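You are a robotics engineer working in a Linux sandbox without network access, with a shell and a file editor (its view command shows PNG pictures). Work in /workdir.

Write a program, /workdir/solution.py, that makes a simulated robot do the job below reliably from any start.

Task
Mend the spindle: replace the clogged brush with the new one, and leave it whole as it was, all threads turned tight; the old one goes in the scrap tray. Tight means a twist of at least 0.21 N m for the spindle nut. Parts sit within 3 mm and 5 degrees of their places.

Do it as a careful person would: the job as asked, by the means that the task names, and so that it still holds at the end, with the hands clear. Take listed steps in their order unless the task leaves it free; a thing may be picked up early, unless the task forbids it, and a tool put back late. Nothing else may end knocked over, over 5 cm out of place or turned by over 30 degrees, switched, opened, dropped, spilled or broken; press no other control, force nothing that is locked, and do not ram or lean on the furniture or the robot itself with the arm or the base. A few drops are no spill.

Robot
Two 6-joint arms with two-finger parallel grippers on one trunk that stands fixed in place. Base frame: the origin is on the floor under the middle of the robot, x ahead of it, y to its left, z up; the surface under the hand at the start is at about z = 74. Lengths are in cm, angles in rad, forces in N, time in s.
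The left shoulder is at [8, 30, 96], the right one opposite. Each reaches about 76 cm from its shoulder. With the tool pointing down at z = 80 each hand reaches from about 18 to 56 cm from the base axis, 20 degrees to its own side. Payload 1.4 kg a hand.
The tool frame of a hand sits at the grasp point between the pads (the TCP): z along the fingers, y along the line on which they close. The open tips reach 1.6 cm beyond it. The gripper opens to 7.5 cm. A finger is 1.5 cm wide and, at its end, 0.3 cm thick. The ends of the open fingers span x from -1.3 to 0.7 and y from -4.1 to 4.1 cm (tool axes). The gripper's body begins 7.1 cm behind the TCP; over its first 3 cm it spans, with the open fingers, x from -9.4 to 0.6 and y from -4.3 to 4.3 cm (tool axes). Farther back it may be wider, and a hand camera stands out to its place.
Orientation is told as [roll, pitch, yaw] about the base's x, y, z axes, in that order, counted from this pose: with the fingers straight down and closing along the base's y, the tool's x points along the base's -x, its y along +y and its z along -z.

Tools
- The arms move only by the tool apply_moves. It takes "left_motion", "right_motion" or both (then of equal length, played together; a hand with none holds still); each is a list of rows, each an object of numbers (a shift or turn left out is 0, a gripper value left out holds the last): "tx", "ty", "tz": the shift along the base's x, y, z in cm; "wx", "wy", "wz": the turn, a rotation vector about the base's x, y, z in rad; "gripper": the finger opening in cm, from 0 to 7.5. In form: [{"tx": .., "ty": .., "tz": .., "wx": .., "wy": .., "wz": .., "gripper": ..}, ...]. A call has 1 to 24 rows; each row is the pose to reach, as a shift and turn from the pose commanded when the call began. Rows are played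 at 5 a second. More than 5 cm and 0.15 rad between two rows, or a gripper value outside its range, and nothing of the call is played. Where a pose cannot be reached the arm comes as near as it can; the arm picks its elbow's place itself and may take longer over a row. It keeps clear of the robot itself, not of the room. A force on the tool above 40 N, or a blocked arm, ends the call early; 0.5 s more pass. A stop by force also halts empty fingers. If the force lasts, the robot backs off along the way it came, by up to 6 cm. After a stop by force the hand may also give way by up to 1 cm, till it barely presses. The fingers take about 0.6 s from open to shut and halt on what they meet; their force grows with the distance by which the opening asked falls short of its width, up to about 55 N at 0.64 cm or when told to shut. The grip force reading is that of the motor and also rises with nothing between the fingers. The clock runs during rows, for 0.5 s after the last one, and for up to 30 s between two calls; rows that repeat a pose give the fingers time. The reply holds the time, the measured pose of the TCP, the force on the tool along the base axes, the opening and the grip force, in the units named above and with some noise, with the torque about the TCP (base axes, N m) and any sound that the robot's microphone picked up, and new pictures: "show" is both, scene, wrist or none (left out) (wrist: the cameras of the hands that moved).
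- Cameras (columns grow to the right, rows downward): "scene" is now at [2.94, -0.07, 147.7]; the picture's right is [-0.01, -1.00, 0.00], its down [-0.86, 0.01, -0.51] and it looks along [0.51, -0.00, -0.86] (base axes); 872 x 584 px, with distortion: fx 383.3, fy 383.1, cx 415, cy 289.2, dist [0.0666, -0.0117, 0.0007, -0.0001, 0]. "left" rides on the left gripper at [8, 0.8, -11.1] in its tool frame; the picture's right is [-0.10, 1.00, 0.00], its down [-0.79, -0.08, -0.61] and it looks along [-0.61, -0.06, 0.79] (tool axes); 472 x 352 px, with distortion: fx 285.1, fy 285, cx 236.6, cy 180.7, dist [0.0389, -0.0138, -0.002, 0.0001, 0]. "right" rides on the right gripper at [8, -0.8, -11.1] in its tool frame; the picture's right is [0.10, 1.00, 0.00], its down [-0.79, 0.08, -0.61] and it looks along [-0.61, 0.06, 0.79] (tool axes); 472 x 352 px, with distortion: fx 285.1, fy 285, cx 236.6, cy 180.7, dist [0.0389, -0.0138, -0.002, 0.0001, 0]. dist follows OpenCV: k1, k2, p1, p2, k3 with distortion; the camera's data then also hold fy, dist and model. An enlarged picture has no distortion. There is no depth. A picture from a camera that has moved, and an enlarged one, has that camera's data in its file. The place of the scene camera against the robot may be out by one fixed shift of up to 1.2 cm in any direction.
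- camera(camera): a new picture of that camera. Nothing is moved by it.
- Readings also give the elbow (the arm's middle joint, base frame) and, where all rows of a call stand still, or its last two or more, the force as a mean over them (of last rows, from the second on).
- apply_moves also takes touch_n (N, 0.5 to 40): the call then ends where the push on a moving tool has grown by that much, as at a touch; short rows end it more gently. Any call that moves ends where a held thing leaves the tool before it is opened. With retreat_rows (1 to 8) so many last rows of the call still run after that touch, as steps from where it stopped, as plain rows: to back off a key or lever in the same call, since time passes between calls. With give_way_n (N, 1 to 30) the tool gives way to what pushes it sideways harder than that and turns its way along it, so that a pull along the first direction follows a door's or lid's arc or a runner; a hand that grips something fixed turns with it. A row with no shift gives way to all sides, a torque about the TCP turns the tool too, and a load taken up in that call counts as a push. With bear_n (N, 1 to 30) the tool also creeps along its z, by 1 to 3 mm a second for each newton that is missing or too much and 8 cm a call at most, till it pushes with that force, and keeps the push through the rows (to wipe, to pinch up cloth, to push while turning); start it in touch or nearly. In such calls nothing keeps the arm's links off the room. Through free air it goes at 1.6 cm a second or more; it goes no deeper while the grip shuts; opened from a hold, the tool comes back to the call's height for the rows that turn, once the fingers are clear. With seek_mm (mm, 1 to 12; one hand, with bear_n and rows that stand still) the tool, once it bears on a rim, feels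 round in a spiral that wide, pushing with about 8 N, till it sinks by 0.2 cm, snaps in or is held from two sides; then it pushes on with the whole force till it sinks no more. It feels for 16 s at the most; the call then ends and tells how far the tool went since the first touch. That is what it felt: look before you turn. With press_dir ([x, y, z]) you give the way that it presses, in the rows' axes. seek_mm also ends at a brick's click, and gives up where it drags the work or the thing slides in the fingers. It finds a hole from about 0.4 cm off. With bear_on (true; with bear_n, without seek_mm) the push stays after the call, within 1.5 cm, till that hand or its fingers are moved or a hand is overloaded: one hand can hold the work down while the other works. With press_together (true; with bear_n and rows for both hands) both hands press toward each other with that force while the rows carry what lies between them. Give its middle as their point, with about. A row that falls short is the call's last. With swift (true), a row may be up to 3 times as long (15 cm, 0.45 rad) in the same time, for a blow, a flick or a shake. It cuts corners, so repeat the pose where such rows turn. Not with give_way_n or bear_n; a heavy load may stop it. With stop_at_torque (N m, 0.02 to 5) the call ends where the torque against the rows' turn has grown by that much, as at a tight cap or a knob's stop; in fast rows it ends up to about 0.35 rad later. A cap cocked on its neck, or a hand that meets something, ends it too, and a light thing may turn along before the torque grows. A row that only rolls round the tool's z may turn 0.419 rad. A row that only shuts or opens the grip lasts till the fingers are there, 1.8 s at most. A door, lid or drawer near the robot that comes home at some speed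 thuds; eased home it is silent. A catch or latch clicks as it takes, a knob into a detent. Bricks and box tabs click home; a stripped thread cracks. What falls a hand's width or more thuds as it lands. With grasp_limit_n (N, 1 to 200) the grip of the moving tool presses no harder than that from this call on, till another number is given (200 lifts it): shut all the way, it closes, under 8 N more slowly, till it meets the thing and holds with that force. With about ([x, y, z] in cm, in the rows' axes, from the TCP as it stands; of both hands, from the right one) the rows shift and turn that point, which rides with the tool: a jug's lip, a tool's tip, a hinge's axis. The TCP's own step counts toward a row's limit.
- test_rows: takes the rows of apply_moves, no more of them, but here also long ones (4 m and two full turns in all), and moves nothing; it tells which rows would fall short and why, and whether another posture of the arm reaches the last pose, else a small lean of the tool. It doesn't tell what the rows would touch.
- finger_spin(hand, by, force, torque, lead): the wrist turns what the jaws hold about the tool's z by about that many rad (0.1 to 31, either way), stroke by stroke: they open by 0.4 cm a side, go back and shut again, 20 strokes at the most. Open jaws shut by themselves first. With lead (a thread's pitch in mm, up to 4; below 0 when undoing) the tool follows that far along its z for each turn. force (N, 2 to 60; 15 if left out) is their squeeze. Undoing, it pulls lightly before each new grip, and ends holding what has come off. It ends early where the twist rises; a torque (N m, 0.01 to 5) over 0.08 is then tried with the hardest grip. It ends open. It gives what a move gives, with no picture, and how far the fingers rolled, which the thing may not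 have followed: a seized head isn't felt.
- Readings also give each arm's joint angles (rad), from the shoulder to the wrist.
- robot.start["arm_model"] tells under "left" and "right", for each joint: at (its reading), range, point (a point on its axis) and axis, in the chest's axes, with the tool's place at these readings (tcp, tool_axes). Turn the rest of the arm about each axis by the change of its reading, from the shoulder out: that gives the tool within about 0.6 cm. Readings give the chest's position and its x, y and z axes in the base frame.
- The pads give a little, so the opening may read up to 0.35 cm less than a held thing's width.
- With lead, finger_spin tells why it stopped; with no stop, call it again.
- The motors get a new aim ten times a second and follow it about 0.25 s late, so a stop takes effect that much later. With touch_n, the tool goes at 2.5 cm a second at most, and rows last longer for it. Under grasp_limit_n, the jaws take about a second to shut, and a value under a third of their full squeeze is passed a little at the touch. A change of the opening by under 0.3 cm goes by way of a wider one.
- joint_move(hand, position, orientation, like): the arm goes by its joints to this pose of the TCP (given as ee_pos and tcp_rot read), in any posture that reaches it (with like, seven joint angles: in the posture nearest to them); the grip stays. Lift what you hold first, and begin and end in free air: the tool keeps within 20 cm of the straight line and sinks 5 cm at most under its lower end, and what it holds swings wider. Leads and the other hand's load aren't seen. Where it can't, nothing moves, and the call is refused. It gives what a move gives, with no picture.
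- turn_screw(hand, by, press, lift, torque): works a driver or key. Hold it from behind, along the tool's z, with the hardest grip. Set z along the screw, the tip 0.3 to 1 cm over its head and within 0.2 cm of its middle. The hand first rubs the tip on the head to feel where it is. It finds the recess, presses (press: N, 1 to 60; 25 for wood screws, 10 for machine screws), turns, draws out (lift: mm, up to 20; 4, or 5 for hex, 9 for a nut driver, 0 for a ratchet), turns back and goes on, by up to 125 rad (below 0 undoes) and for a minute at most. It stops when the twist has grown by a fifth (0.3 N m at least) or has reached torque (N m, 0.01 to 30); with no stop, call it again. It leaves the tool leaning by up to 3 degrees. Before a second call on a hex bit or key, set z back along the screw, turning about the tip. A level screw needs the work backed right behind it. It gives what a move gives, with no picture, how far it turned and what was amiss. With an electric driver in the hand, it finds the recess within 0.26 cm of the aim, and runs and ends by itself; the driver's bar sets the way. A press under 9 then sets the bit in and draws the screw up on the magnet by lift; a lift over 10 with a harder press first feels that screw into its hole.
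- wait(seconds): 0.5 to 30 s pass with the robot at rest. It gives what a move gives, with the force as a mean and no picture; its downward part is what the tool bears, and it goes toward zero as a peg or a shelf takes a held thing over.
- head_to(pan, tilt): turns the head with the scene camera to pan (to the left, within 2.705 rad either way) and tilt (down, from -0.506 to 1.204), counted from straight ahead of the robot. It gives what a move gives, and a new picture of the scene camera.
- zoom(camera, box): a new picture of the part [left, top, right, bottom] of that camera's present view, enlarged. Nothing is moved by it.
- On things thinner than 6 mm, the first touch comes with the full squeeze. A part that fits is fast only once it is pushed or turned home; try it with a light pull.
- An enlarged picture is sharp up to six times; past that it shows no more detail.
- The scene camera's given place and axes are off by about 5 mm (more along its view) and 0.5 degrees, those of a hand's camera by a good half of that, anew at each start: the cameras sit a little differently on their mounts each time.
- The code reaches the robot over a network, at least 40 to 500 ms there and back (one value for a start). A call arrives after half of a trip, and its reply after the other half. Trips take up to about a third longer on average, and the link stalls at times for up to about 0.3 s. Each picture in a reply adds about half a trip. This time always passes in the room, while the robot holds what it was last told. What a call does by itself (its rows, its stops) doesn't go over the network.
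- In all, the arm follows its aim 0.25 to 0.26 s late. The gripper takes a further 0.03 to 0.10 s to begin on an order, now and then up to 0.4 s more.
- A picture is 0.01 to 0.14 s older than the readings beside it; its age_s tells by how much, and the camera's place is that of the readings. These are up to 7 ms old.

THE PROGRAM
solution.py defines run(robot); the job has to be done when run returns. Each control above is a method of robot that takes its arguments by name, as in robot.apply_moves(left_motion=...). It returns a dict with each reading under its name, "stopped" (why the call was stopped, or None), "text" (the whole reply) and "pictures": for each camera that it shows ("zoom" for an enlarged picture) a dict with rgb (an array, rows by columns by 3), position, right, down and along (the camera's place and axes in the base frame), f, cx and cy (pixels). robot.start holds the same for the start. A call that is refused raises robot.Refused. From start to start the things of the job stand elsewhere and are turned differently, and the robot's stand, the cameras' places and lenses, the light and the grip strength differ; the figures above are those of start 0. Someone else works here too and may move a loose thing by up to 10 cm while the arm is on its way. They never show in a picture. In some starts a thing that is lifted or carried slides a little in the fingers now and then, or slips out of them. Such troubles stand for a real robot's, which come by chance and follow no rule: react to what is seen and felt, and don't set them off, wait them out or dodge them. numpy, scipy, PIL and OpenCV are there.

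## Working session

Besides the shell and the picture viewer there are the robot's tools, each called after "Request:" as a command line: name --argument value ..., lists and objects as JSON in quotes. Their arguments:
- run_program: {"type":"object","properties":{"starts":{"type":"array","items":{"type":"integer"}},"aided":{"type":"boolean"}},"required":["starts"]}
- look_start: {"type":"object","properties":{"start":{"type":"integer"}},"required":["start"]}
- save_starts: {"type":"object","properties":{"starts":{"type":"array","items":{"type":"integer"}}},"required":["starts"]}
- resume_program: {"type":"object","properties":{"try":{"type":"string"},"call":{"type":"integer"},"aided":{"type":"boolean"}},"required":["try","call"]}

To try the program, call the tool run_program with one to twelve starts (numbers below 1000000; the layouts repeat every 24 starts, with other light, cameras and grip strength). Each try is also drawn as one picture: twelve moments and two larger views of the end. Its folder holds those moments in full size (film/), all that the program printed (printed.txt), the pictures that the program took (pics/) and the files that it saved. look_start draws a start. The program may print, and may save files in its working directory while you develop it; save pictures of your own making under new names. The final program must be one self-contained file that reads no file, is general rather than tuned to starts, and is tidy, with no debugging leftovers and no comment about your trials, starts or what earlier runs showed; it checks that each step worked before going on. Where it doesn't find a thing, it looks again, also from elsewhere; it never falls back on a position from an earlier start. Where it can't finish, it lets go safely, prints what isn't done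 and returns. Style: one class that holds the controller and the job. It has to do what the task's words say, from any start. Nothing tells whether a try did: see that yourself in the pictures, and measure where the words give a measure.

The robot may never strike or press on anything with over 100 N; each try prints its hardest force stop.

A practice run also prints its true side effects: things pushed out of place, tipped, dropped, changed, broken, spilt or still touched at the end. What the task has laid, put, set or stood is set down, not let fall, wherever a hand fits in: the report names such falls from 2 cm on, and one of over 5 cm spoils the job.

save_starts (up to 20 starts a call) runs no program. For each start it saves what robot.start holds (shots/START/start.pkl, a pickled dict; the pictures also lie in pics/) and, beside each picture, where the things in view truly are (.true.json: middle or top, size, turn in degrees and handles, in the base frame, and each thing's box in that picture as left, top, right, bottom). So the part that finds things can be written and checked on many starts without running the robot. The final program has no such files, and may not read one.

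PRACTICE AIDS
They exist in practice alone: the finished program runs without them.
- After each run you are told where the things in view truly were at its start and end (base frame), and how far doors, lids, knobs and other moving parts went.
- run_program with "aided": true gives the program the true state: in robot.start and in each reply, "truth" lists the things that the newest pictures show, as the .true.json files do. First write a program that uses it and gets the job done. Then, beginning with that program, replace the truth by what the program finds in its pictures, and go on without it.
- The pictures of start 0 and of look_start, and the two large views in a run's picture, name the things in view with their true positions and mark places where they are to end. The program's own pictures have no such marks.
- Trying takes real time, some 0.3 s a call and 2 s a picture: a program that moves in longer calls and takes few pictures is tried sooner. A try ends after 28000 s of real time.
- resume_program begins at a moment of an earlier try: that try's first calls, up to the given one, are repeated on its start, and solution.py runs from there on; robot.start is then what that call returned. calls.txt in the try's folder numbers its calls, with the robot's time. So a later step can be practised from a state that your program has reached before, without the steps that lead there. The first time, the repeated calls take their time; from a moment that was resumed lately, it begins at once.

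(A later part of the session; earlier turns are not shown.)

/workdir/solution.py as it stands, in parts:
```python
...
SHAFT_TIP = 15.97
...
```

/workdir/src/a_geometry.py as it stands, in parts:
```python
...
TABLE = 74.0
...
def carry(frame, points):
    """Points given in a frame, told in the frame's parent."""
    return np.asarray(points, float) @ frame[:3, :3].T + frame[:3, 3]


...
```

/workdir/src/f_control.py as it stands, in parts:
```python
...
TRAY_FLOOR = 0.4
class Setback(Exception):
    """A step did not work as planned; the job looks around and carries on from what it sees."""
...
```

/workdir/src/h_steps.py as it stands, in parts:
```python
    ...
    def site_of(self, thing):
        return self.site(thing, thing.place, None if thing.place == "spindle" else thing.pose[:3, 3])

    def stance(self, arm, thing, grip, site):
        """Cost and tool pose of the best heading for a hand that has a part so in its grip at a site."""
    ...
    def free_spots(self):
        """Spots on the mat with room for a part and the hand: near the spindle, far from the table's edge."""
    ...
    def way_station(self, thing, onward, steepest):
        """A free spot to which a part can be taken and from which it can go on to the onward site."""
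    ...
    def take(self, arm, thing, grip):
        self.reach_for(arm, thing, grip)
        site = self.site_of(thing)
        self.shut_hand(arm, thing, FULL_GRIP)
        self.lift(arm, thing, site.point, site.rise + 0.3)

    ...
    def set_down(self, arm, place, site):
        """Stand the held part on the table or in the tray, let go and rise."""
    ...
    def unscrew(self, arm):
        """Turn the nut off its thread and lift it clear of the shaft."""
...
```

```bash
cd /workdir && cat src/h_steps.py; cat dev/mk.sh dev/full.py dev/wrap.py
```

```text
    # ------------------------------------------------------------------------ planning

    def site(self, thing, place, spot=None):
        """Where a part stands at a place, and how far it has to rise from there to be clear."""
        if place == "spindle":
            return SimpleNamespace(point=self.shaft_point(thing.seat), rise=SHAFT_TIP + 1.1 - thing.seat)
        if place == "tray":
            return SimpleNamespace(point=carry(self.tray, [0, 0, TRAY_FLOOR]) if spot is None else spot, rise=4.3)
        return SimpleNamespace(point=spot, rise=thing.height - thing.hold_at + 2.0)

    def site_of(self, thing):
        return self.site(thing, thing.place, None if thing.place == "spindle" else thing.pose[:3, 3])

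    def stance(self, arm, thing, grip, site):
        """Cost and tool pose of the best heading for a hand that has a part so in its grip at a site."""
        aside = np.arange(-90, 91, 10) * DEG
        hand = inverse(grip)
        ahead = self.heading_to(arm, site.point) - np.arctan2(-hand[0, 1], hand[1, 1])
        tools = pose(site.point, about(2, ahead + aside)) @ hand
        column = np.array([shifted(tools, UP * share * site.rise) for share in (0, 0.5, 1)])
        slack = self.slack(arm, column).min(0)
        gaps = self.gaps(column, hand_balls(thing.opening), thing).min(0)
        cost = aside ** 2 + 2 * (np.maximum(0, 1.6 - gaps) ** 2).sum(-1) + 15 * np.maximum(0, 0.15 - slack)
        cost[(slack < 0.02) | (gaps.min(-1) < 0)] = np.inf
        return cost.min(), tools[cost.argmin()]

    def plan(self, thing, *sites, steepest=35):
        """The arm and grip that serve best at all these sites, or None."""
        best = None
        for arm in self.arms:
            for tilt in (12, 16, 20, 25, 30, 35):
                grip = inverse(hand_over(UP * thing.hold_at, 0.0, tilt * DEG))
                cost = ((tilt - 12) / 10) ** 2 + (1.0 if not arm.sightings else 0.0)
                cost += sum(self.stance(arm, thing, grip, site)[0] for site in sites)
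                if tilt <= steepest and cost < (best.cost if best else np.inf):
                    best = SimpleNamespace(cost=cost, arm=arm, grip=grip)
        return best

    def free_spots(self):
        """Spots on the mat with room for a part and the hand: near the spindle, far from the table's edge."""
        mat = cv2.morphologyEx(self.flat.mat.astype(np.uint8), cv2.MORPH_CLOSE, np.ones((7, 7)))
        mat[behind(self.leaflet, self.flat.eye)] = 0
        room = CELL * cv2.distanceTransform(np.pad(mat, 1), cv2.DIST_L2, 5)[1:-1, 1:-1]
        for each in self.parts:
            if each.place == "table" and each.pose is not None:
                room = np.minimum(room, np.hypot(MAP_X - each.pose[0, 3], MAP_Y - each.pose[1, 3]) - each.width / 2)
        spots = np.dstack([MAP_X, MAP_Y, 0 * MAP_X + TABLE, room])[::8, ::8].reshape(-1, 4)
        spots = spots[spots[:, 3] > 3.5]
        away = spots[:, :3] - self.spindle[:3, 3]
        cost = 0.25 * np.linalg.norm(away, axis=1) + 0.2 * np.maximum(0, -away[:, 0]) + np.maximum(0, 6 - spots[:, 3])
        return spots[np.argsort(cost), :3]

    def way_station(self, thing, onward, steepest):
        """A free spot to which a part can be taken and from which it can go on to the onward site."""
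        options = []
        for rank, spot in enumerate(self.free_spots()[:120]):
            site = self.site(thing, "table", spot)
            there = self.plan(thing, self.site_of(thing), site)
            further = there and self.plan(thing, site, onward, steepest=steepest)
            if further:
                options.append((there.cost + further.cost + 0.15 * rank, rank, there, site))
            if len(options) == 10:
                break
        if not options:
            raise Setback(f"there is no place within reach for the {thing.name}")
        return min(options)[2:]

    # ------------------------------------------------------------------------ handling

    def sink(self, arm, tool, what, pace=1.0):
        """Go over a pose and straight down to it."""
        over = tool.copy()
        over[2, 3] = self.tool(arm)[2, 3]
        if self.glide(arm, over, tool, pace=pace, rest=2) or self.tool(arm)[2, 3] - tool[2, 3] > 0.8:
            raise Setback(f"the hand met something on its way down to the {what}")

    def reach_for(self, arm, thing, grip):
        """Bring the open fingers around a part, looking at it on the way."""
        self.ready(arm)
        for _ in range(3):
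            site = self.site_of(thing)
            cost, tool = self.stance(arm, thing, grip, site)
            if cost == np.inf:
                raise Setback(f"the {thing.name} is out of the {arm.name} hand's reach")
            self.travel(arm, shifted(tool, UP * site.rise), thing.opening, rest=2)
            if thing.place == "spindle":
                self.height_over_seat(arm, thing)
                break
            self.find_loose(arm, thing)
            shift = thing.pose[:3, 3] - site.point
            tool = shifted(tool, shift)
            if np.linalg.norm(shift) < 1.2:
                break
        self.sink(arm, tool, thing.name)

    def lift(self, arm, thing, standing, rise):
        """With the fingers shut on a part that stands at a point, take it straight up."""
        arm.held, arm.grip = thing, inverse(self.tool(arm)) @ pose(standing)
        thing.place = "hand"
        stopped = self.glide(arm, shifted(self.tool(arm), UP * rise), pace=1.0, rest=2)
        if stopped:
            raise Setback(f"the {thing.name} did not come up ({stopped})")
        self.inspect_grip(arm)

    def take(self, arm, thing, grip):
        self.reach_for(arm, thing, grip)
        site = self.site_of(thing)
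        self.shut_hand(arm, thing, FULL_GRIP)
        self.lift(arm, thing, site.point, site.rise + 0.3)

    def hover(self, arm, site):
        """Carry the held part to above a site and see how it lies in the fingers."""
        cost, tool = self.stance(arm, arm.held, arm.grip, site)
        if cost == np.inf:
            raise Setback(f"the hand cannot bring the {arm.held.name} to its place")
        self.travel(arm, shifted(tool, UP * site.rise), rest=2)
        self.inspect_grip(arm)

    def held_pose(self, arm):
        return self.tool(arm) @ arm.grip

    def upright_at(self, arm, point):
        """The tool pose, headed as now, that has the held part upright on a point."""
        held = self.held_pose(arm)
        return pose(point, rotation(np.cross(held[:3, 2], UP)) @ held[:3, :3]) @ inverse(arm.grip)

    def set_down(self, arm, place, site):
        """Stand the held part on the table or in the tray, let go and rise."""
        thing = arm.held
        self.hover(arm, site)
        if place == "tray":
            self.find_tray(arm)
            site = self.site(thing, "tray")
        tool = self.upright_at(arm, site.point)
        self.sink(arm, shifted(tool, UP * 0.6), place)
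        self.glide(arm, shifted(tool, UP * -0.35), pace=0.4, rest=2)
        standing = self.held_pose(arm)[:3, 3]
        if not self.feels(arm, thing) or standing[2] > site.point[2] + 0.8:
            raise Setback(f"the {thing.name} did not come down")
        self.open_hand(arm, thing.width + 1.6)
        thing.place, thing.pose = place, pose(np.r_[standing[:2], site.point[2]])
        self.glide(arm, shifted(self.tool(arm), UP * site.rise), pace=1.5)

    def try_shaft(self, arm, aside):
        """Line the held part's bore up with the shaft's tip and lower it.  True if it went on."""
        thing = arm.held
        view = self.hand_view(arm, self.shaft_point(12), 20)
        view = without(view, cylinder(view.tool @ arm.grip, thing.width / 2 + 0.3, -0.1, thing.height))
        seen = self.sight_spindle(arm, view)
        if seen is None:
            raise Setback("the hand's camera did not find the spindle")
        tip = carry(seen.now, [0, 0, SHAFT_TIP])
        target = tip + about(2, self.hand_heading(arm)) @ aside
        self.glide(arm, self.upright_at(arm, target + UP * 0.55), pace=0.5, rest=2)
        for _ in range(4):
            miss = target - self.held_pose(arm)[:3, 3]
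            if np.linalg.norm(miss[:2]) < 0.07:
                break
            self.nudge(arm, np.r_[0.8 * miss[:2], 0.3 * (miss[2] + 0.4)])
        self.nudge(arm, UP * (tip[2] - 1.0 - (true_pose(arm, arm.aim) @ arm.grip)[2, 3]), pace=0.3)
        self.inspect_grip(arm)
        if tip[2] - self.held_pose(arm)[2, 3] > 0.45:
            return True
        self.glide(arm, self.upright_at(arm, np.r_[self.held_pose(arm)[:2, 3], tip[2] + 1.3]), pace=0.6, rest=2)
        self.inspect_grip(arm)
        return False

    def slide_on(self, arm):
        """Put the held part onto the shaft and slide it down as far as it goes."""
        thing = arm.held
        self.hover(arm, self.site(thing, "spindle"))
        asides = [(0, 0, 0), (0, 0, 0), (-0.17, 0, 0), (0.17, 0, 0), (0, 0.17, 0), (0, -0.17, 0)]
        if not any(self.try_shaft(arm, aside) for aside in asides):
            raise Setback(f"the {thing.name} did not go onto the shaft")
        rest = self.shaft_point(thing.seat + (THREAD_LENGTH if thing is self.nut else 0))
        for press in (0.35, 1.0):
            self.glide(arm, self.upright_at(arm, rest - UP * press), pace=0.6, rest=2)
            if self.held_pose(arm)[2, 3] - rest[2] < 0.45:
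                return
        raise Setback(f"the {thing.name} stuck on the shaft")

    def leave_on_shaft(self, arm, thing):
        self.open_hand(arm, thing.opening)
        thing.place = "spindle"
        self.glide(arm, shifted(self.tool(arm), UP * self.site_of(thing).rise), pace=1.5, rest=2)
        if self.height_over_seat(arm, thing) > 0.2:
            raise Setback(f"the {thing.name} is not down on its seat")

    # ------------------------------------------------------------------------ the nut

    def nut_pose(self, rise, heading, tilt):
        fingertips = self.shaft_point(self.nut.seat + self.nut.hold_at) + np.multiply.outer(rise, UP)
        return hand_over(fingertips, heading, tilt)

    def sweep(self, arm):
        """The tilt and the range of headings with which an arm can turn the nut farthest."""
        ahead, aside = self.heading_to(arm, self.spindle[:3, 3]), np.arange(-80, 81, 5) * DEG
        best = None
        for tilt in np.array([12, 16, 20, 25]) * DEG:
            tools = np.array([self.nut_pose(rise, ahead + aside, tilt) for rise in (0.0, THREAD_LENGTH + 0.5)])
            gaps = self.gaps(tools, hand_balls(4.2), self.nut)
            fine = ((self.slack(arm, tools) > 0.05) & (np.delete(gaps, 2, -1).min(-1) > 1)).all(0)
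            runs = np.split(np.arange(len(aside)), np.flatnonzero(~fine))
            run = max((each[fine[each]] for each in runs), key=len)
            merit = len(run) - 15 * tilt
            if len(run) > 6 and (best is None or merit > best.merit):
                low, high = ahead + aside[run[[0, -1]]]
                best = SimpleNamespace(merit=merit, tilt=tilt, low=low, high=high, middle=(low + high) / 2,
                                       lead=PITCH * (high - low) / (2 * np.pi))
        if best is None:
            raise Setback(f"the {arm.name} hand cannot turn the nut")
        return best

    def hand_heading(self, arm):
        tool = self.tool(arm)
        return float(np.arctan2(-tool[0, 1], tool[1, 1]))

    def swing(self, arm, start, end, rises, tilt, pace, **options):
        """Turn the hand about the shaft from one heading to another, from one rise of the nut to another."""
        shares = eased(abs(end - start) / pace)
        tools = self.nut_pose(rises[0] + shares * (rises[1] - rises[0]), start + shares * (end - start), tilt)
        rows = list(reading_for(arm, tools))
        return self.play(arm, rows + rows[-1:], swift=pace > 0.14, **options)

    def regrip(self, arm, heading, rise, tilt, force):
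        """Let go of the nut, swing round to a heading and take hold again."""
        self.open_hand(arm, self.nut.width + 1.4)
        now = heading + wrap(self.hand_heading(arm) - heading)
        if self.swing(arm, now, heading, (rise, rise), tilt, 0.33):
            raise Setback("the hand met something at the nut")
        self.shut_hand(arm, self.nut, force)

    def go_to_nut(self, arm, sweep):
        """Bring the open fingers around the nut on the shaft, and tell how high it is above its seat."""
        self.travel(arm, self.nut_pose(2.6, sweep.middle, sweep.tilt), self.nut.opening, rest=2)
        rise = self.height_over_seat(arm, self.nut, THREAD_LENGTH / 2)
        self.sink(arm, self.nut_pose(rise, sweep.middle, sweep.tilt), self.nut.name)
        return rise

    def unscrew(self, arm):
        """Turn the nut off its thread and lift it clear of the shaft."""
        self.ready(arm)
        sweep = self.sweep(arm)
        rise = self.go_to_nut(arm, sweep)
        self.tight = False
        for _ in range(6):
            for _ in range(max(1, int(np.ceil((THREAD_LENGTH + 0.02 - rise) / sweep.lead)))):
                self.regrip(arm, sweep.low, rise, sweep.tilt, FULL_GRIP if rise < 0.08 else 30)
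                if self.swing(arm, sweep.low, sweep.high, (rise, rise + sweep.lead), sweep.tilt, 0.28):
                    raise Setback("the hand was stopped while it turned the nut")
                rise = min(rise + sweep.lead, THREAD_LENGTH)
            self.regrip(arm, sweep.middle, rise, sweep.tilt, FULL_GRIP)
            before = self.tool(arm)[2, 3]
            self.nudge(arm, UP * 0.9, pace=0.3)
            gain = self.tool(arm)[2, 3] - before
            if gain > 0.4:
                self.lift(arm, self.nut, self.shaft_point(self.nut.seat + rise + gain),
                          self.site_of(self.nut).rise + 0.3 - rise - gain)
                return
            self.nudge(arm, UP * -0.9, pace=0.3)
            self.open_hand(arm, self.nut.opening)
            rise = self.height_over_seat(arm, self.nut, rise)
        raise Setback("the nut did not come off")

    def screw_down(self, arm, sweep, rise):
        """With the open fingers around the nut, run it down its thread and tighten it."""
        for stroke in range(32):
            self.regrip(arm, sweep.high, rise, sweep.tilt, 30)
            low = rise - (0.3 if rise > THREAD_LENGTH - 0.15 else 0.0)
            stopped = self.swing(arm, sweep.high, sweep.low, (low, low - sweep.lead), sweep.tilt, 0.28,
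                                 stop_at_torque=0.2)
            resisted = stopped or self.twist_felt(arm) > 0.22
            rise = max(0.0, rise - sweep.lead)
            if resisted or stroke % 4 == 3:
                self.open_hand(arm, self.nut.opening)
                rise = self.height_over_seat(arm, self.nut, rise)
                if resisted and rise < 0.1:
                    break
        else:
            raise Setback("the nut did not run down")
        heading, most = sweep.middle + 0.3, 0.0
        self.regrip(arm, heading, 0.0, sweep.tilt, FULL_GRIP)
        for _ in range(16):
            self.swing(arm, heading, heading - 0.05, (0, 0), sweep.tilt, 0.05)
            heading -= 0.05
            most = max(most, self.twist_felt(arm))
            if most > TIGHTEN_TO:
                break
        self.tight = most > TIGHT_ENOUGH
        print(f"The nut took a twist of {most:.2f} N m.")
        self.leave_on_shaft(arm, self.nut)

    # ------------------------------------------------------------------------ the steps

    def take_off(self, thing):
        """Take a part off the shaft and stand it on the mat."""
        plan, site = self.way_station(thing, self.site(thing, "spindle"), 20)
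        if thing is self.nut:
            self.unscrew(plan.arm)
        else:
            self.take(plan.arm, thing, plan.grip)
        self.set_down(plan.arm, "table", site)

    def bring(self, thing, place):
        """Bring a part to the tray or onto the shaft, or to a spot from which the other arm can."""
        goal, steepest = self.site(thing, place), 35 if place == "tray" else 25
        plan = self.plan(thing, self.site_of(thing), goal, steepest=steepest)
        if plan is None:
            plan, goal = self.way_station(thing, goal, steepest)
            place = "table"
        arm = plan.arm
        self.take(arm, thing, plan.grip)
        if place != "spindle":
            self.set_down(arm, place, goal)
            return
        self.slide_on(arm)
        if thing is self.nut:
            self.open_hand(arm, thing.opening)
            thing.place = "spindle"
            self.screw_down(arm, self.sweep(arm), self.height_over_seat(arm, thing, THREAD_LENGTH))
        else:
            self.leave_on_shaft(arm, thing)

    def step(self):
        """Do the next thing that is missing.  False when nothing is."""
        if self.old.place == "spindle" and self.nut.place == "spindle":
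            self.take_off(self.nut)
        elif self.old.place == "spindle" and self.flange.place == "spindle":
            self.take_off(self.flange)
        elif self.old.place != "tray":
            self.bring(self.old, "tray")
        elif self.new.place != "spindle":
            self.bring(self.new, "spindle")
        elif self.flange.place != "spindle":
            self.bring(self.flange, "spindle")
        elif self.nut.place != "spindle":
            self.bring(self.nut, "spindle")
        else:
            return False
        return True

    def work(self):
        for arm in self.arms:
            self.learn_mount(arm)
        self.survey()
        while self.step():
            pass
        self.survey()
#!/bin/bash
# usage: mk.sh experiment.py  (dev build)
cd /workdir; cat src/[a-y]_*.py dev/wrap.py "$1" > solution.py; python -m pyflakes solution.py 2>/dev/null | head -20; python -c "import ast;ast.parse(open('solution.py').read())"
def run(robot): dev_run(robot, lambda r: SpindleJob(r).work())


# ======================= DEV ONLY =======================
import pickle, time, traceback, sys, os
np.set_printoptions(precision=2, suppress=True, linewidth=200)
LOG = []; FITS = []
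_DEV = open('dev.txt', 'w'); _print = print
def dprint(*a, **k): _print(*a, file=_DEV, flush=True)
def print(*a, **k): _print(*a); dprint('PRINT', *a)
class Spy:
    def __init__(s, robot):
        s._r = robot; s.start = robot.start; s.Refused = robot.Refused; s.n = 0; s.last = dict(robot.start)
    def __getattr__(s, name):
        def call(**kw):
            r = getattr(s._r, name)(**kw); s.n += 1; s.last.update(r)
            e = {k: v for k, v in s.last.items() if k not in ('pictures', 'arm_model')}
            e['call'] = name; e['kw'] = kw; e['n'] = s.n
            e['pics'] = {c: dict(p) for c, p in (r.get('pictures') or {}).items()}
            LOG.append(e)
            if name != 'zoom':
                x = [l for l in r['text'].split('\n') if l and not l.startswith(('left_', 'right_', 'chest', 'head', 'time', 'truth', 'left joints', 'right joints'))]
                if x or r['stopped']: dprint('   #%d t=%s STOPPED=%s TEXT %s' % (s.n, r.get('time_s'), r['stopped'], x))
            return r
        return call
_fit = fit
def fit(view, edges, frame, prior, pivot, *a):
    r = _fit(view, edges, frame, prior, pivot, *a)
    f = sys._getframe(1)
    if f.f_code.co_name == 'fit_shape': body = f.f_locals['body']; f = f.f_back
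    else: body = None
    while f.f_code.co_name.startswith('<'): f = f.f_back
    who = f.f_code.co_name
    px, n, _ = edge_geometry(view, edges, r.pose, r.pose[:3, 3])
    w = nearest_edges(view, px, n, 1.0)[1] if len(px) else []
    FITS.append(dict(who=who, n=len(LOG), px=px, w=w, covered=np.packbits(view.covered), pose=view.pose, f=view.f, centre=view.centre,
                     pic=[i for i, e in enumerate(LOG) for p in e['pics'].values() if p['rgb'] is view.rgb or (p['rgb'].shape == view.rgb.shape and p['f'] == view.f and np.array_equal(p['rgb'], view.rgb))][-1],
                     frame=frame, prior=prior, pivot=pivot, body=body and vars(body), res=vars(r), tool=getattr(view, 'tool', None), reading=getattr(view, 'reading', None)))
    dprint('   fit%d #%d %s sup %.2f n %d d %s deg %s sd %s %s' % (len(FITS) - 1, len(LOG), who, r.support, len(px), r.twist[:3], r.twist[3:] / DEG, np.sqrt(np.diag(r.cov))[:3], np.sqrt(np.diag(r.cov))[3:] / DEG))
    return r
def truth(name):
    t = LOG[-1].get('truth') if LOG else None
    t = t['things'] if isinstance(t, dict) else t
    for x in t or ():
        if x['name'] == name: return x
def show(job, arm, tag=''):
    L = job.readings; h = arm.name; T = job.tool(arm)
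    dprint('  #%d' % len(LOG), tag, 't', L['time_s'], 'tip', carry(T, FINGERTIP) - job.spindle[:3, 3], 'rot', L[h + '_tcp_rot'], 'F', L[h + '_contact_force'], 'T', L[h + '_wrist_torque'], 'w', L[h + '_grip_width'], L[h + '_grip_force'])
def dev_run(robot, body):
    t = time.time(); c = time.process_time()
    try: body(Spy(robot))
    except Exception as e: traceback.print_exc(file=_DEV); print('CRASH', repr(e), traceback.format_tb(e.__traceback__)[-1][-200:])
    finally:
        print('DEV real %.0f s cpu %.0f s calls %d' % (time.time() - t, time.process_time() - c, len(LOG)))
        for e in LOG:
            for p in e['pics'].values(): p['rgb'] = cv2.imencode('.png', p['rgb'])[1]
        pickle.dump(dict(log=LOG, fits=FITS, start={k: v for k, v in robot.start.items() if k != 'pictures'}), open('log.pkl', 'wb'))

def _trace(name, after=False):
    f = getattr(SpindleJob, name)
    def g(self, *a, **k):
        d = [getattr(x, 'name', x if isinstance(x, (str, int, float)) else '.') for x in a]
        if not after: dprint('#%d t=%s %s %s' % (len(LOG), self.readings['time_s'], name, d))
        r = f(self, *a, **k)
        if after:
            arm = a[0]; extra = ''
            if arm.held is not None and arm.grip is not None:
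                H = self.tool(arm) @ arm.grip; extra = ' held %s lean %s' % (H[:3, 3] - self.spindle[:3, 3], H[:2, 2] / DEG)
                t = truth(arm.held.name)
                if t: extra += ' true %s %s' % (t['centre'], t['tilt'])
            show(self, arm, '%s %s -> %s%s' % (name, d[1:], r if isinstance(r, (float, str)) else '', extra)) if self.spindle is not None else None
        return r
    setattr(SpindleJob, name, g)
for _n in 'survey take_off bring unscrew screw_down slide_on set_down leave_on_shaft take recover'.split():
    if hasattr(SpindleJob, _n): _trace(_n)
for _n in 'glide nudge swing shut_hand inspect_grip height_over_seat'.split(): _trace(_n, True)
```

```bash
cd /workdir && cat dev/mock.py && time python dev/mock.py $(seq 4 23) 2>&1 | cut -c1-220 | tail -60
```

```text
# planning-only mock: ideal arms, vision replaced by belief.  usage: mock.py starts...
import sys; sys.path.insert(0,'/workdir/dev')
from t2 import und
from util import *
import time, lay, traceback
exec(''.join(open(f).read() for f in sorted(glob.glob('/workdir/src/[a-y]_*.py'))))
class Fake:
    class Refused(Exception): pass
    def __init__(s,i):
        s.start=pickle.load(open(f'/workdir/shots/{i}/start.pkl','rb')); s.t=0; s.path=[]
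        s.T={h:pose(s.start[h+'_ee_pos'],about(2,s.start[h+'_tcp_rot'][2])@about(1,s.start[h+'_tcp_rot'][1])@about(0,s.start[h+'_tcp_rot'][0])@FINGERS_DOWN) for h in('left','right')}; s.w=dict(left=7.5,right=7.5)
    def apply_moves(s,left_motion=None,right_motion=None,swift=False,**k):
        h='left' if left_motion else 'right'; rows=left_motion or right_motion; assert 1<=len(rows)<=24
        P=[s.T[h]]+[twisted(s.T[h],np.array([r[k] for k in 'tx ty tz wx wy wz'.split()])) for r in rows]
        for a,b in zip(P,P[1:]):
            d=twist_between(a,b); m=3 if swift else 1
            assert np.linalg.norm(d[:3])<=5*m and np.linalg.norm(d[3:])<=.15*m,d
        arm=[a for a in s.job.arms if a.name==h][0]; sl=posture(arm.base,np.array(P[1:])).slack.min()
        if sl<0: s.notes.append('slack %.2f in %s'%(sl,sys._getframe(4).f_code.co_name))
        s.T[h]=P[-1]; s.t+=.2*len(rows)+.8; s.path+=[(h,p,arm.held and arm.held.name) for p in P[1:]]
        if 'gripper' in rows[0]: s.w[h]=max(rows[0]['gripper'],2.7)
        e=Rotation.from_matrix(P[-1][:3,:3]@FINGERS_DOWN).as_euler('xyz')
        return {h+'_ee_pos':P[-1][:3,3],h+'_tcp_rot':e,h+'_grip_width':s.w[h],h+'_wrist_torque':[0,0,.5],'stopped':None}
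class Mock(SpindleJob):
    def learn_mount(s,arm): arm.mount_known=True
    def hand_view(s,arm,*a,**k): return SimpleNamespace(tool=s.tool(arm),reading=s.reading(arm),covered=np.zeros((2,2),np.uint8),pose=np.eye(4),f=1,centre=np.zeros(2))
    def sight_spindle(s,arm,view,but=None): add_sighting(arm,view.reading,np.eye(6)*100,np.zeros(6)); return SimpleNamespace(now=s.spindle)
    def find_loose(s,*a): pass
    def find_tray(s,*a): pass
    def inspect_grip(s,*a): pass
    def feels(s,*a): return True
    def height_over_seat(s,arm,thing,expected=0): return 0.
    def set_down(s,arm,place,site,*a,**k):
        s.robot.notes.append('%s %s->%s %s t%.0f'%(arm.name[0].upper(),arm.held.name.split()[-1 if 'brush' not in arm.held.name else 0],place,(site.point-s.spindle[:3,3])[:2].round(),lean(s.tool(arm))/DEG)); super().set_down(arm,place,site,*a,**k)
    def slide_on(s,arm):
        s.robot.notes.append('%s %s->shaft t%.0f'%(arm.name[0].upper(),arm.held.name.split()[-1 if 'brush' not in arm.held.name else 0],lean(s.tool(arm))/DEG)); super().slide_on(arm)
    def survey(s):
        for arm in s.arms: s.park(arm)
        if s.spindle is not None: return
        v=make_view(und(s.robot.start['pictures']['scene']),camera_pose(s.robot.start['pictures']['scene']))
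        s.flat=table_map(v); s.leaflet=find_leaflet(s.flat); d=lay.truth(s.i)
        for k,x in lay.truth((s.i+24)%48 if (s.i+24)%48<40 else s.i).items(): d.setdefault(k,x)
        g=lambda n:np.r_[d[n]['centre'][:2],74]
        s.spindle=pose(g('spindle nut')); s.tray=pose(g('scrap tray'),about(2,d['scrap tray']['yaw']*DEG)); s.new.pose=pose(g('new brush'))
def mock(i):
    r=Fake(i); r.notes=[]; j=r.job=Mock(r); j.i=i; t=time.time()
    try:
        j.survey()
        while j.step(): pass
        j.survey()
    except Setback as e: r.notes.append('SETBACK %s in %s'%(e,[f.name for f in traceback.extract_tb(e.__traceback__)][2:]))
    return r,time.time()-t
if __name__=='__main__':
    _p=print; print=lambda *a:None
    for i in map(int,sys.argv[1:]):
        r,t=mock(i); _p(i,'cpu %.0f sim %.0f'%(t,r.t),' | '.join(r.notes),flush=True)
4 cpu 3 sim 305 R nut->table [ -0. -12.] t12 | R flange->table [  2. -20.] t12 | R clogged->tray [-9. 19.] t12 | R new->shaft t12 | R flange->shaft t12 | R nut->shaft t12
5 cpu 3 sim 307 L nut->table [ 8. 13.] t25 | L flange->table [-12.   1.] t16 | L clogged->tray [-6. 15.] t16 | L new->shaft t20 | L flange->shaft t16 | L nut->shaft t16
6 cpu 3 sim 323 R nut->table [ -7. -10.] t16 | R flange->table [-11.   2.] t12 | L clogged->tray [-1. 16.] t12 | R new->shaft t12 | R flange->shaft t12 | R nut->shaft t12
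7 cpu 3 sim 329 L nut->table [ 1. 12.] t12 | L flange->table [  1. -12.] t12 | R clogged->tray [-15.  16.] t16 | R new->shaft t12 | L flange->shaft t12 | L nut->shaft t12
8 cpu 3 sim 304 R nut->table [  8. -14.] t12 | R flange->table [ 4. 12.] t20 | R clogged->tray [-12.  14.] t12 | R new->shaft t12 | R flange->shaft t20 | R nut->shaft t12
9 cpu 3 sim 305 L nut->table [ 3. 13.] t20 | L flange->table [ -1. -13.] t16 | L clogged->tray [-12.  18.] t16 | L new->shaft t16 | L flange->shaft t16 | L nut->shaft t12
10 cpu 3 sim 326 R nut->table [  8. -13.] t20 | R flange->table [-4. 13.] t16 | R clogged->tray [-10. -15.] t16 | L new->shaft t16 | R flange->shaft t16 | R nut->shaft t12
11 cpu 3 sim 327 L nut->table [  1. -12.] t12 | L flange->table [ -7. -12.] t12 | L clogged->tray [-2. 18.] t12 | R new->shaft t12 | R flange->shaft t12 | L nut->shaft t12
12 cpu 3 sim 329 L nut->table [ 2. 13.] t25 | L flange->table [ -6. -13.] t16 | L clogged->tray [-14.  10.] t16 | R new->shaft t16 | R flange->shaft t12 | L nut->shaft t16
13 cpu 2 sim 304 R nut->table [  3. -12.] t12 | R flange->table [-11.   4.] t12 | R clogged->tray [-6. 20.] t12 | R new->shaft t12 | R flange->shaft t12 | R nut->shaft t12
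14 cpu 3 sim 304 L nut->table [ 3. 14.] t12 | L flange->table [  5. -12.] t16 | L clogged->tray [-13.  12.] t12 | L new->shaft t20 | L flange->shaft t16 | L nut->shaft t12
15 cpu 3 sim 326 R nut->table [  2. -15.] t20 | L flange->table [ 6. 17.] t16 | L clogged->tray [-9. 14.] t16 | L new->shaft t16 | L flange->shaft t16 | R nut->shaft t12
16 cpu 1 sim 158 L nut->table [ -0. -12.] t12 | SETBACK the hand cannot bring the spindle nut to its place in ['take_off', 'set_down', 'set_down', 'hover']
17 cpu 4 sim 303 L nut->table [-11.   3.] t20 | L flange->table [-11.  -5.] t12 | L clogged->tray [ 2. 17.] t16 | L new->shaft t16 | L flange->shaft t12 | L nut->shaft t12
18 cpu 3 sim 325 R nut->table [  1. -13.] t12 | R flange->table [ 1. 13.] t16 | R clogged->tray [-15.  11.] t12 | L new->shaft t12 | L flange->shaft t12 | R nut->shaft t12
19 cpu 5 sim 348 L nut->table [ -3. -13.] t20 | L flange->table [-11.  -9.] t12 | L clogged->tray [-2. 18.] t16 | R new->table [-13.  -1.] t12 | L new->shaft t16 | L flange->shaft t12 | L nut->shaft t12
20 cpu 6 sim 303 L nut->table [-11.   3.] t20 | L flange->table [-7.  9.] t12 | L clogged->tray [-1. 21.] t16 | L new->shaft t16 | L flange->shaft t12 | L nut->shaft t12
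21 cpu 3 sim 350 R nut->table [  2. -12.] t25 | R flange->table [  8. -12.] t20 | L clogged->tray [-2. 18.] t12 | L new->shaft t12 | R flange->shaft t20 | R nut->shaft t20
22 cpu 3 sim 305 R nut->table [  2. -14.] t12 | R flange->table [  8. -12.] t12 | R clogged->tray [-6. 18.] t16 | R new->shaft t12 | R flange->shaft t12 | R nut->shaft t12
23 cpu 1 sim 158 R nut->table [ 2. 12.] t12 | SETBACK the hand cannot bring the spindle nut to its place in ['take_off', 'set_down', 'set_down', 'hover']
real	1m2.232s
user	1m2.208s
sys	0m0.217s
```

```bash
cd /workdir && python - <<'EOF'
import re
p='src/h_steps.py'; s=open(p).read()
old=s[s.index("    def way_station(self"):s.index("    # ------------------------------------------------------------------------ handling")]
new='''    def way_station(self, thing, onward, arm=None):
        """A plan and a free spot to which it takes a part, and from which that can go on to the onward place.
        With an arm, the plan is to keep the grip that it has."""
        options = []
        for rank, spot in enumerate(self.free_spots()[:150]):
            site = self.site(thing, "table", spot)
            if arm is None:
                there = self.plan(thing, self.site_of(thing), site)
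            else:
                there = SimpleNamespace(cost=self.stance(arm, thing, arm.grip, site)[0])
            further = there and there.cost < np.inf and self.plan(thing, site, self.site(thing, onward))
            if further:
                options.append((there.cost + further.cost + 0.15 * rank, rank, there, site))
            if len(options) == 10:
                break
        if not options:
            raise Setback(f"there is no place within reach for the {thing.name}")
        return min(options)[2:]

'''
s=s.replace(old,new)
s=s.replace('''rise=SHAFT_TIP + 1.1 - thing.seat)
        if place == "tray":
            return SimpleNamespace(point=carry(self.tray, [0, 0, TRAY_FLOOR]) if spot is None else spot, rise=4.3)
        return SimpleNamespace(point=spot, rise=thing.height - thing.hold_at + 2.0)
''','''rise=SHAFT_TIP + 1.1 - thing.seat)
        if place == "tray":
            return SimpleNamespace(point=carry(self.tray, [0, 0, TRAY_FLOOR]) if spot is None else spot, rise=4.3)
        return SimpleNamespace(point=spot, rise=thing.height - thing.hold_at + 2.0)
''')
s=s.replace('''    def plan(self, thing, *sites, steepest=35):
        """The arm and grip that serve best at all these sites, or None."""
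        best = None
''','''    def plan(self, thing, *sites):
        """The arm and grip that serve best at all these sites, or None."""
        best, steepest = None, 25 if sites[-1].point[2] > TABLE + 5 else 35
''')
s=s.replace('''        plan, site = self.way_station(thing, self.site(thing, "spindle"), 20)
        if thing is self.nut:
            self.unscrew(plan.arm)
        else:
            self.take(plan.arm, thing, plan.grip)
        self.set_down(plan.arm, "table", site)
''','''        plan, _ = self.way_station(thing, "spindle")
        if thing is self.nut:
            self.unscrew(plan.arm)
        else:
            self.take(plan.arm, thing, plan.grip)
        self.set_down(plan.arm, "table", self.way_station(thing, "spindle", plan.arm)[1])
''')
s=s.replace('''        goal, steepest = self.site(thing, place), 35 if place == "tray" else 25
        plan = self.plan(thing, self.site_of(thing), goal, steepest=steepest)
        if plan is None:
            plan, goal = self.way_station(thing, goal, steepest)
''','''        goal = self.site(thing, place)
        plan = self.plan(thing, self.site_of(thing), goal)
        if plan is None:
            plan, goal = self.way_station(thing, place)
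''')
open(p,'w').write(s)
EOF
python dev/mock.py 16 23 19 5 2>&1 | cut -c1-220; dev/mk.sh dev/full.py
```

```text
16 cpu 5 sim 339 L nut->table [ -2. -12.] t12 | R flange->table [  6. -14.] t20 | L clogged->tray [ 2. 20.] t12 | L new->shaft t12 | R flange->shaft t20 | L nut->shaft t12
23 cpu 5 sim 339 R nut->table [-0. 12.] t12 | L flange->table [ 8. 12.] t20 | R clogged->tray [-15.   7.] t12 | R new->shaft t12 | L flange->shaft t20 | R nut->shaft t12
19 cpu 6 sim 348 L nut->table [ -1. -13.] t20 | L flange->table [ -9. -11.] t12 | L clogged->tray [-2. 18.] t16 | R new->table [-13.   1.] t12 | L new->shaft t16 | L flange->shaft t12 | L nut->shaft t16
5 cpu 3 sim 307 L nut->table [ 8. 13.] t25 | L flange->table [-12.   1.] t16 | L clogged->tray [-6. 15.] t16 | L new->shaft t20 | L flange->shaft t16 | L nut->shaft t16
```

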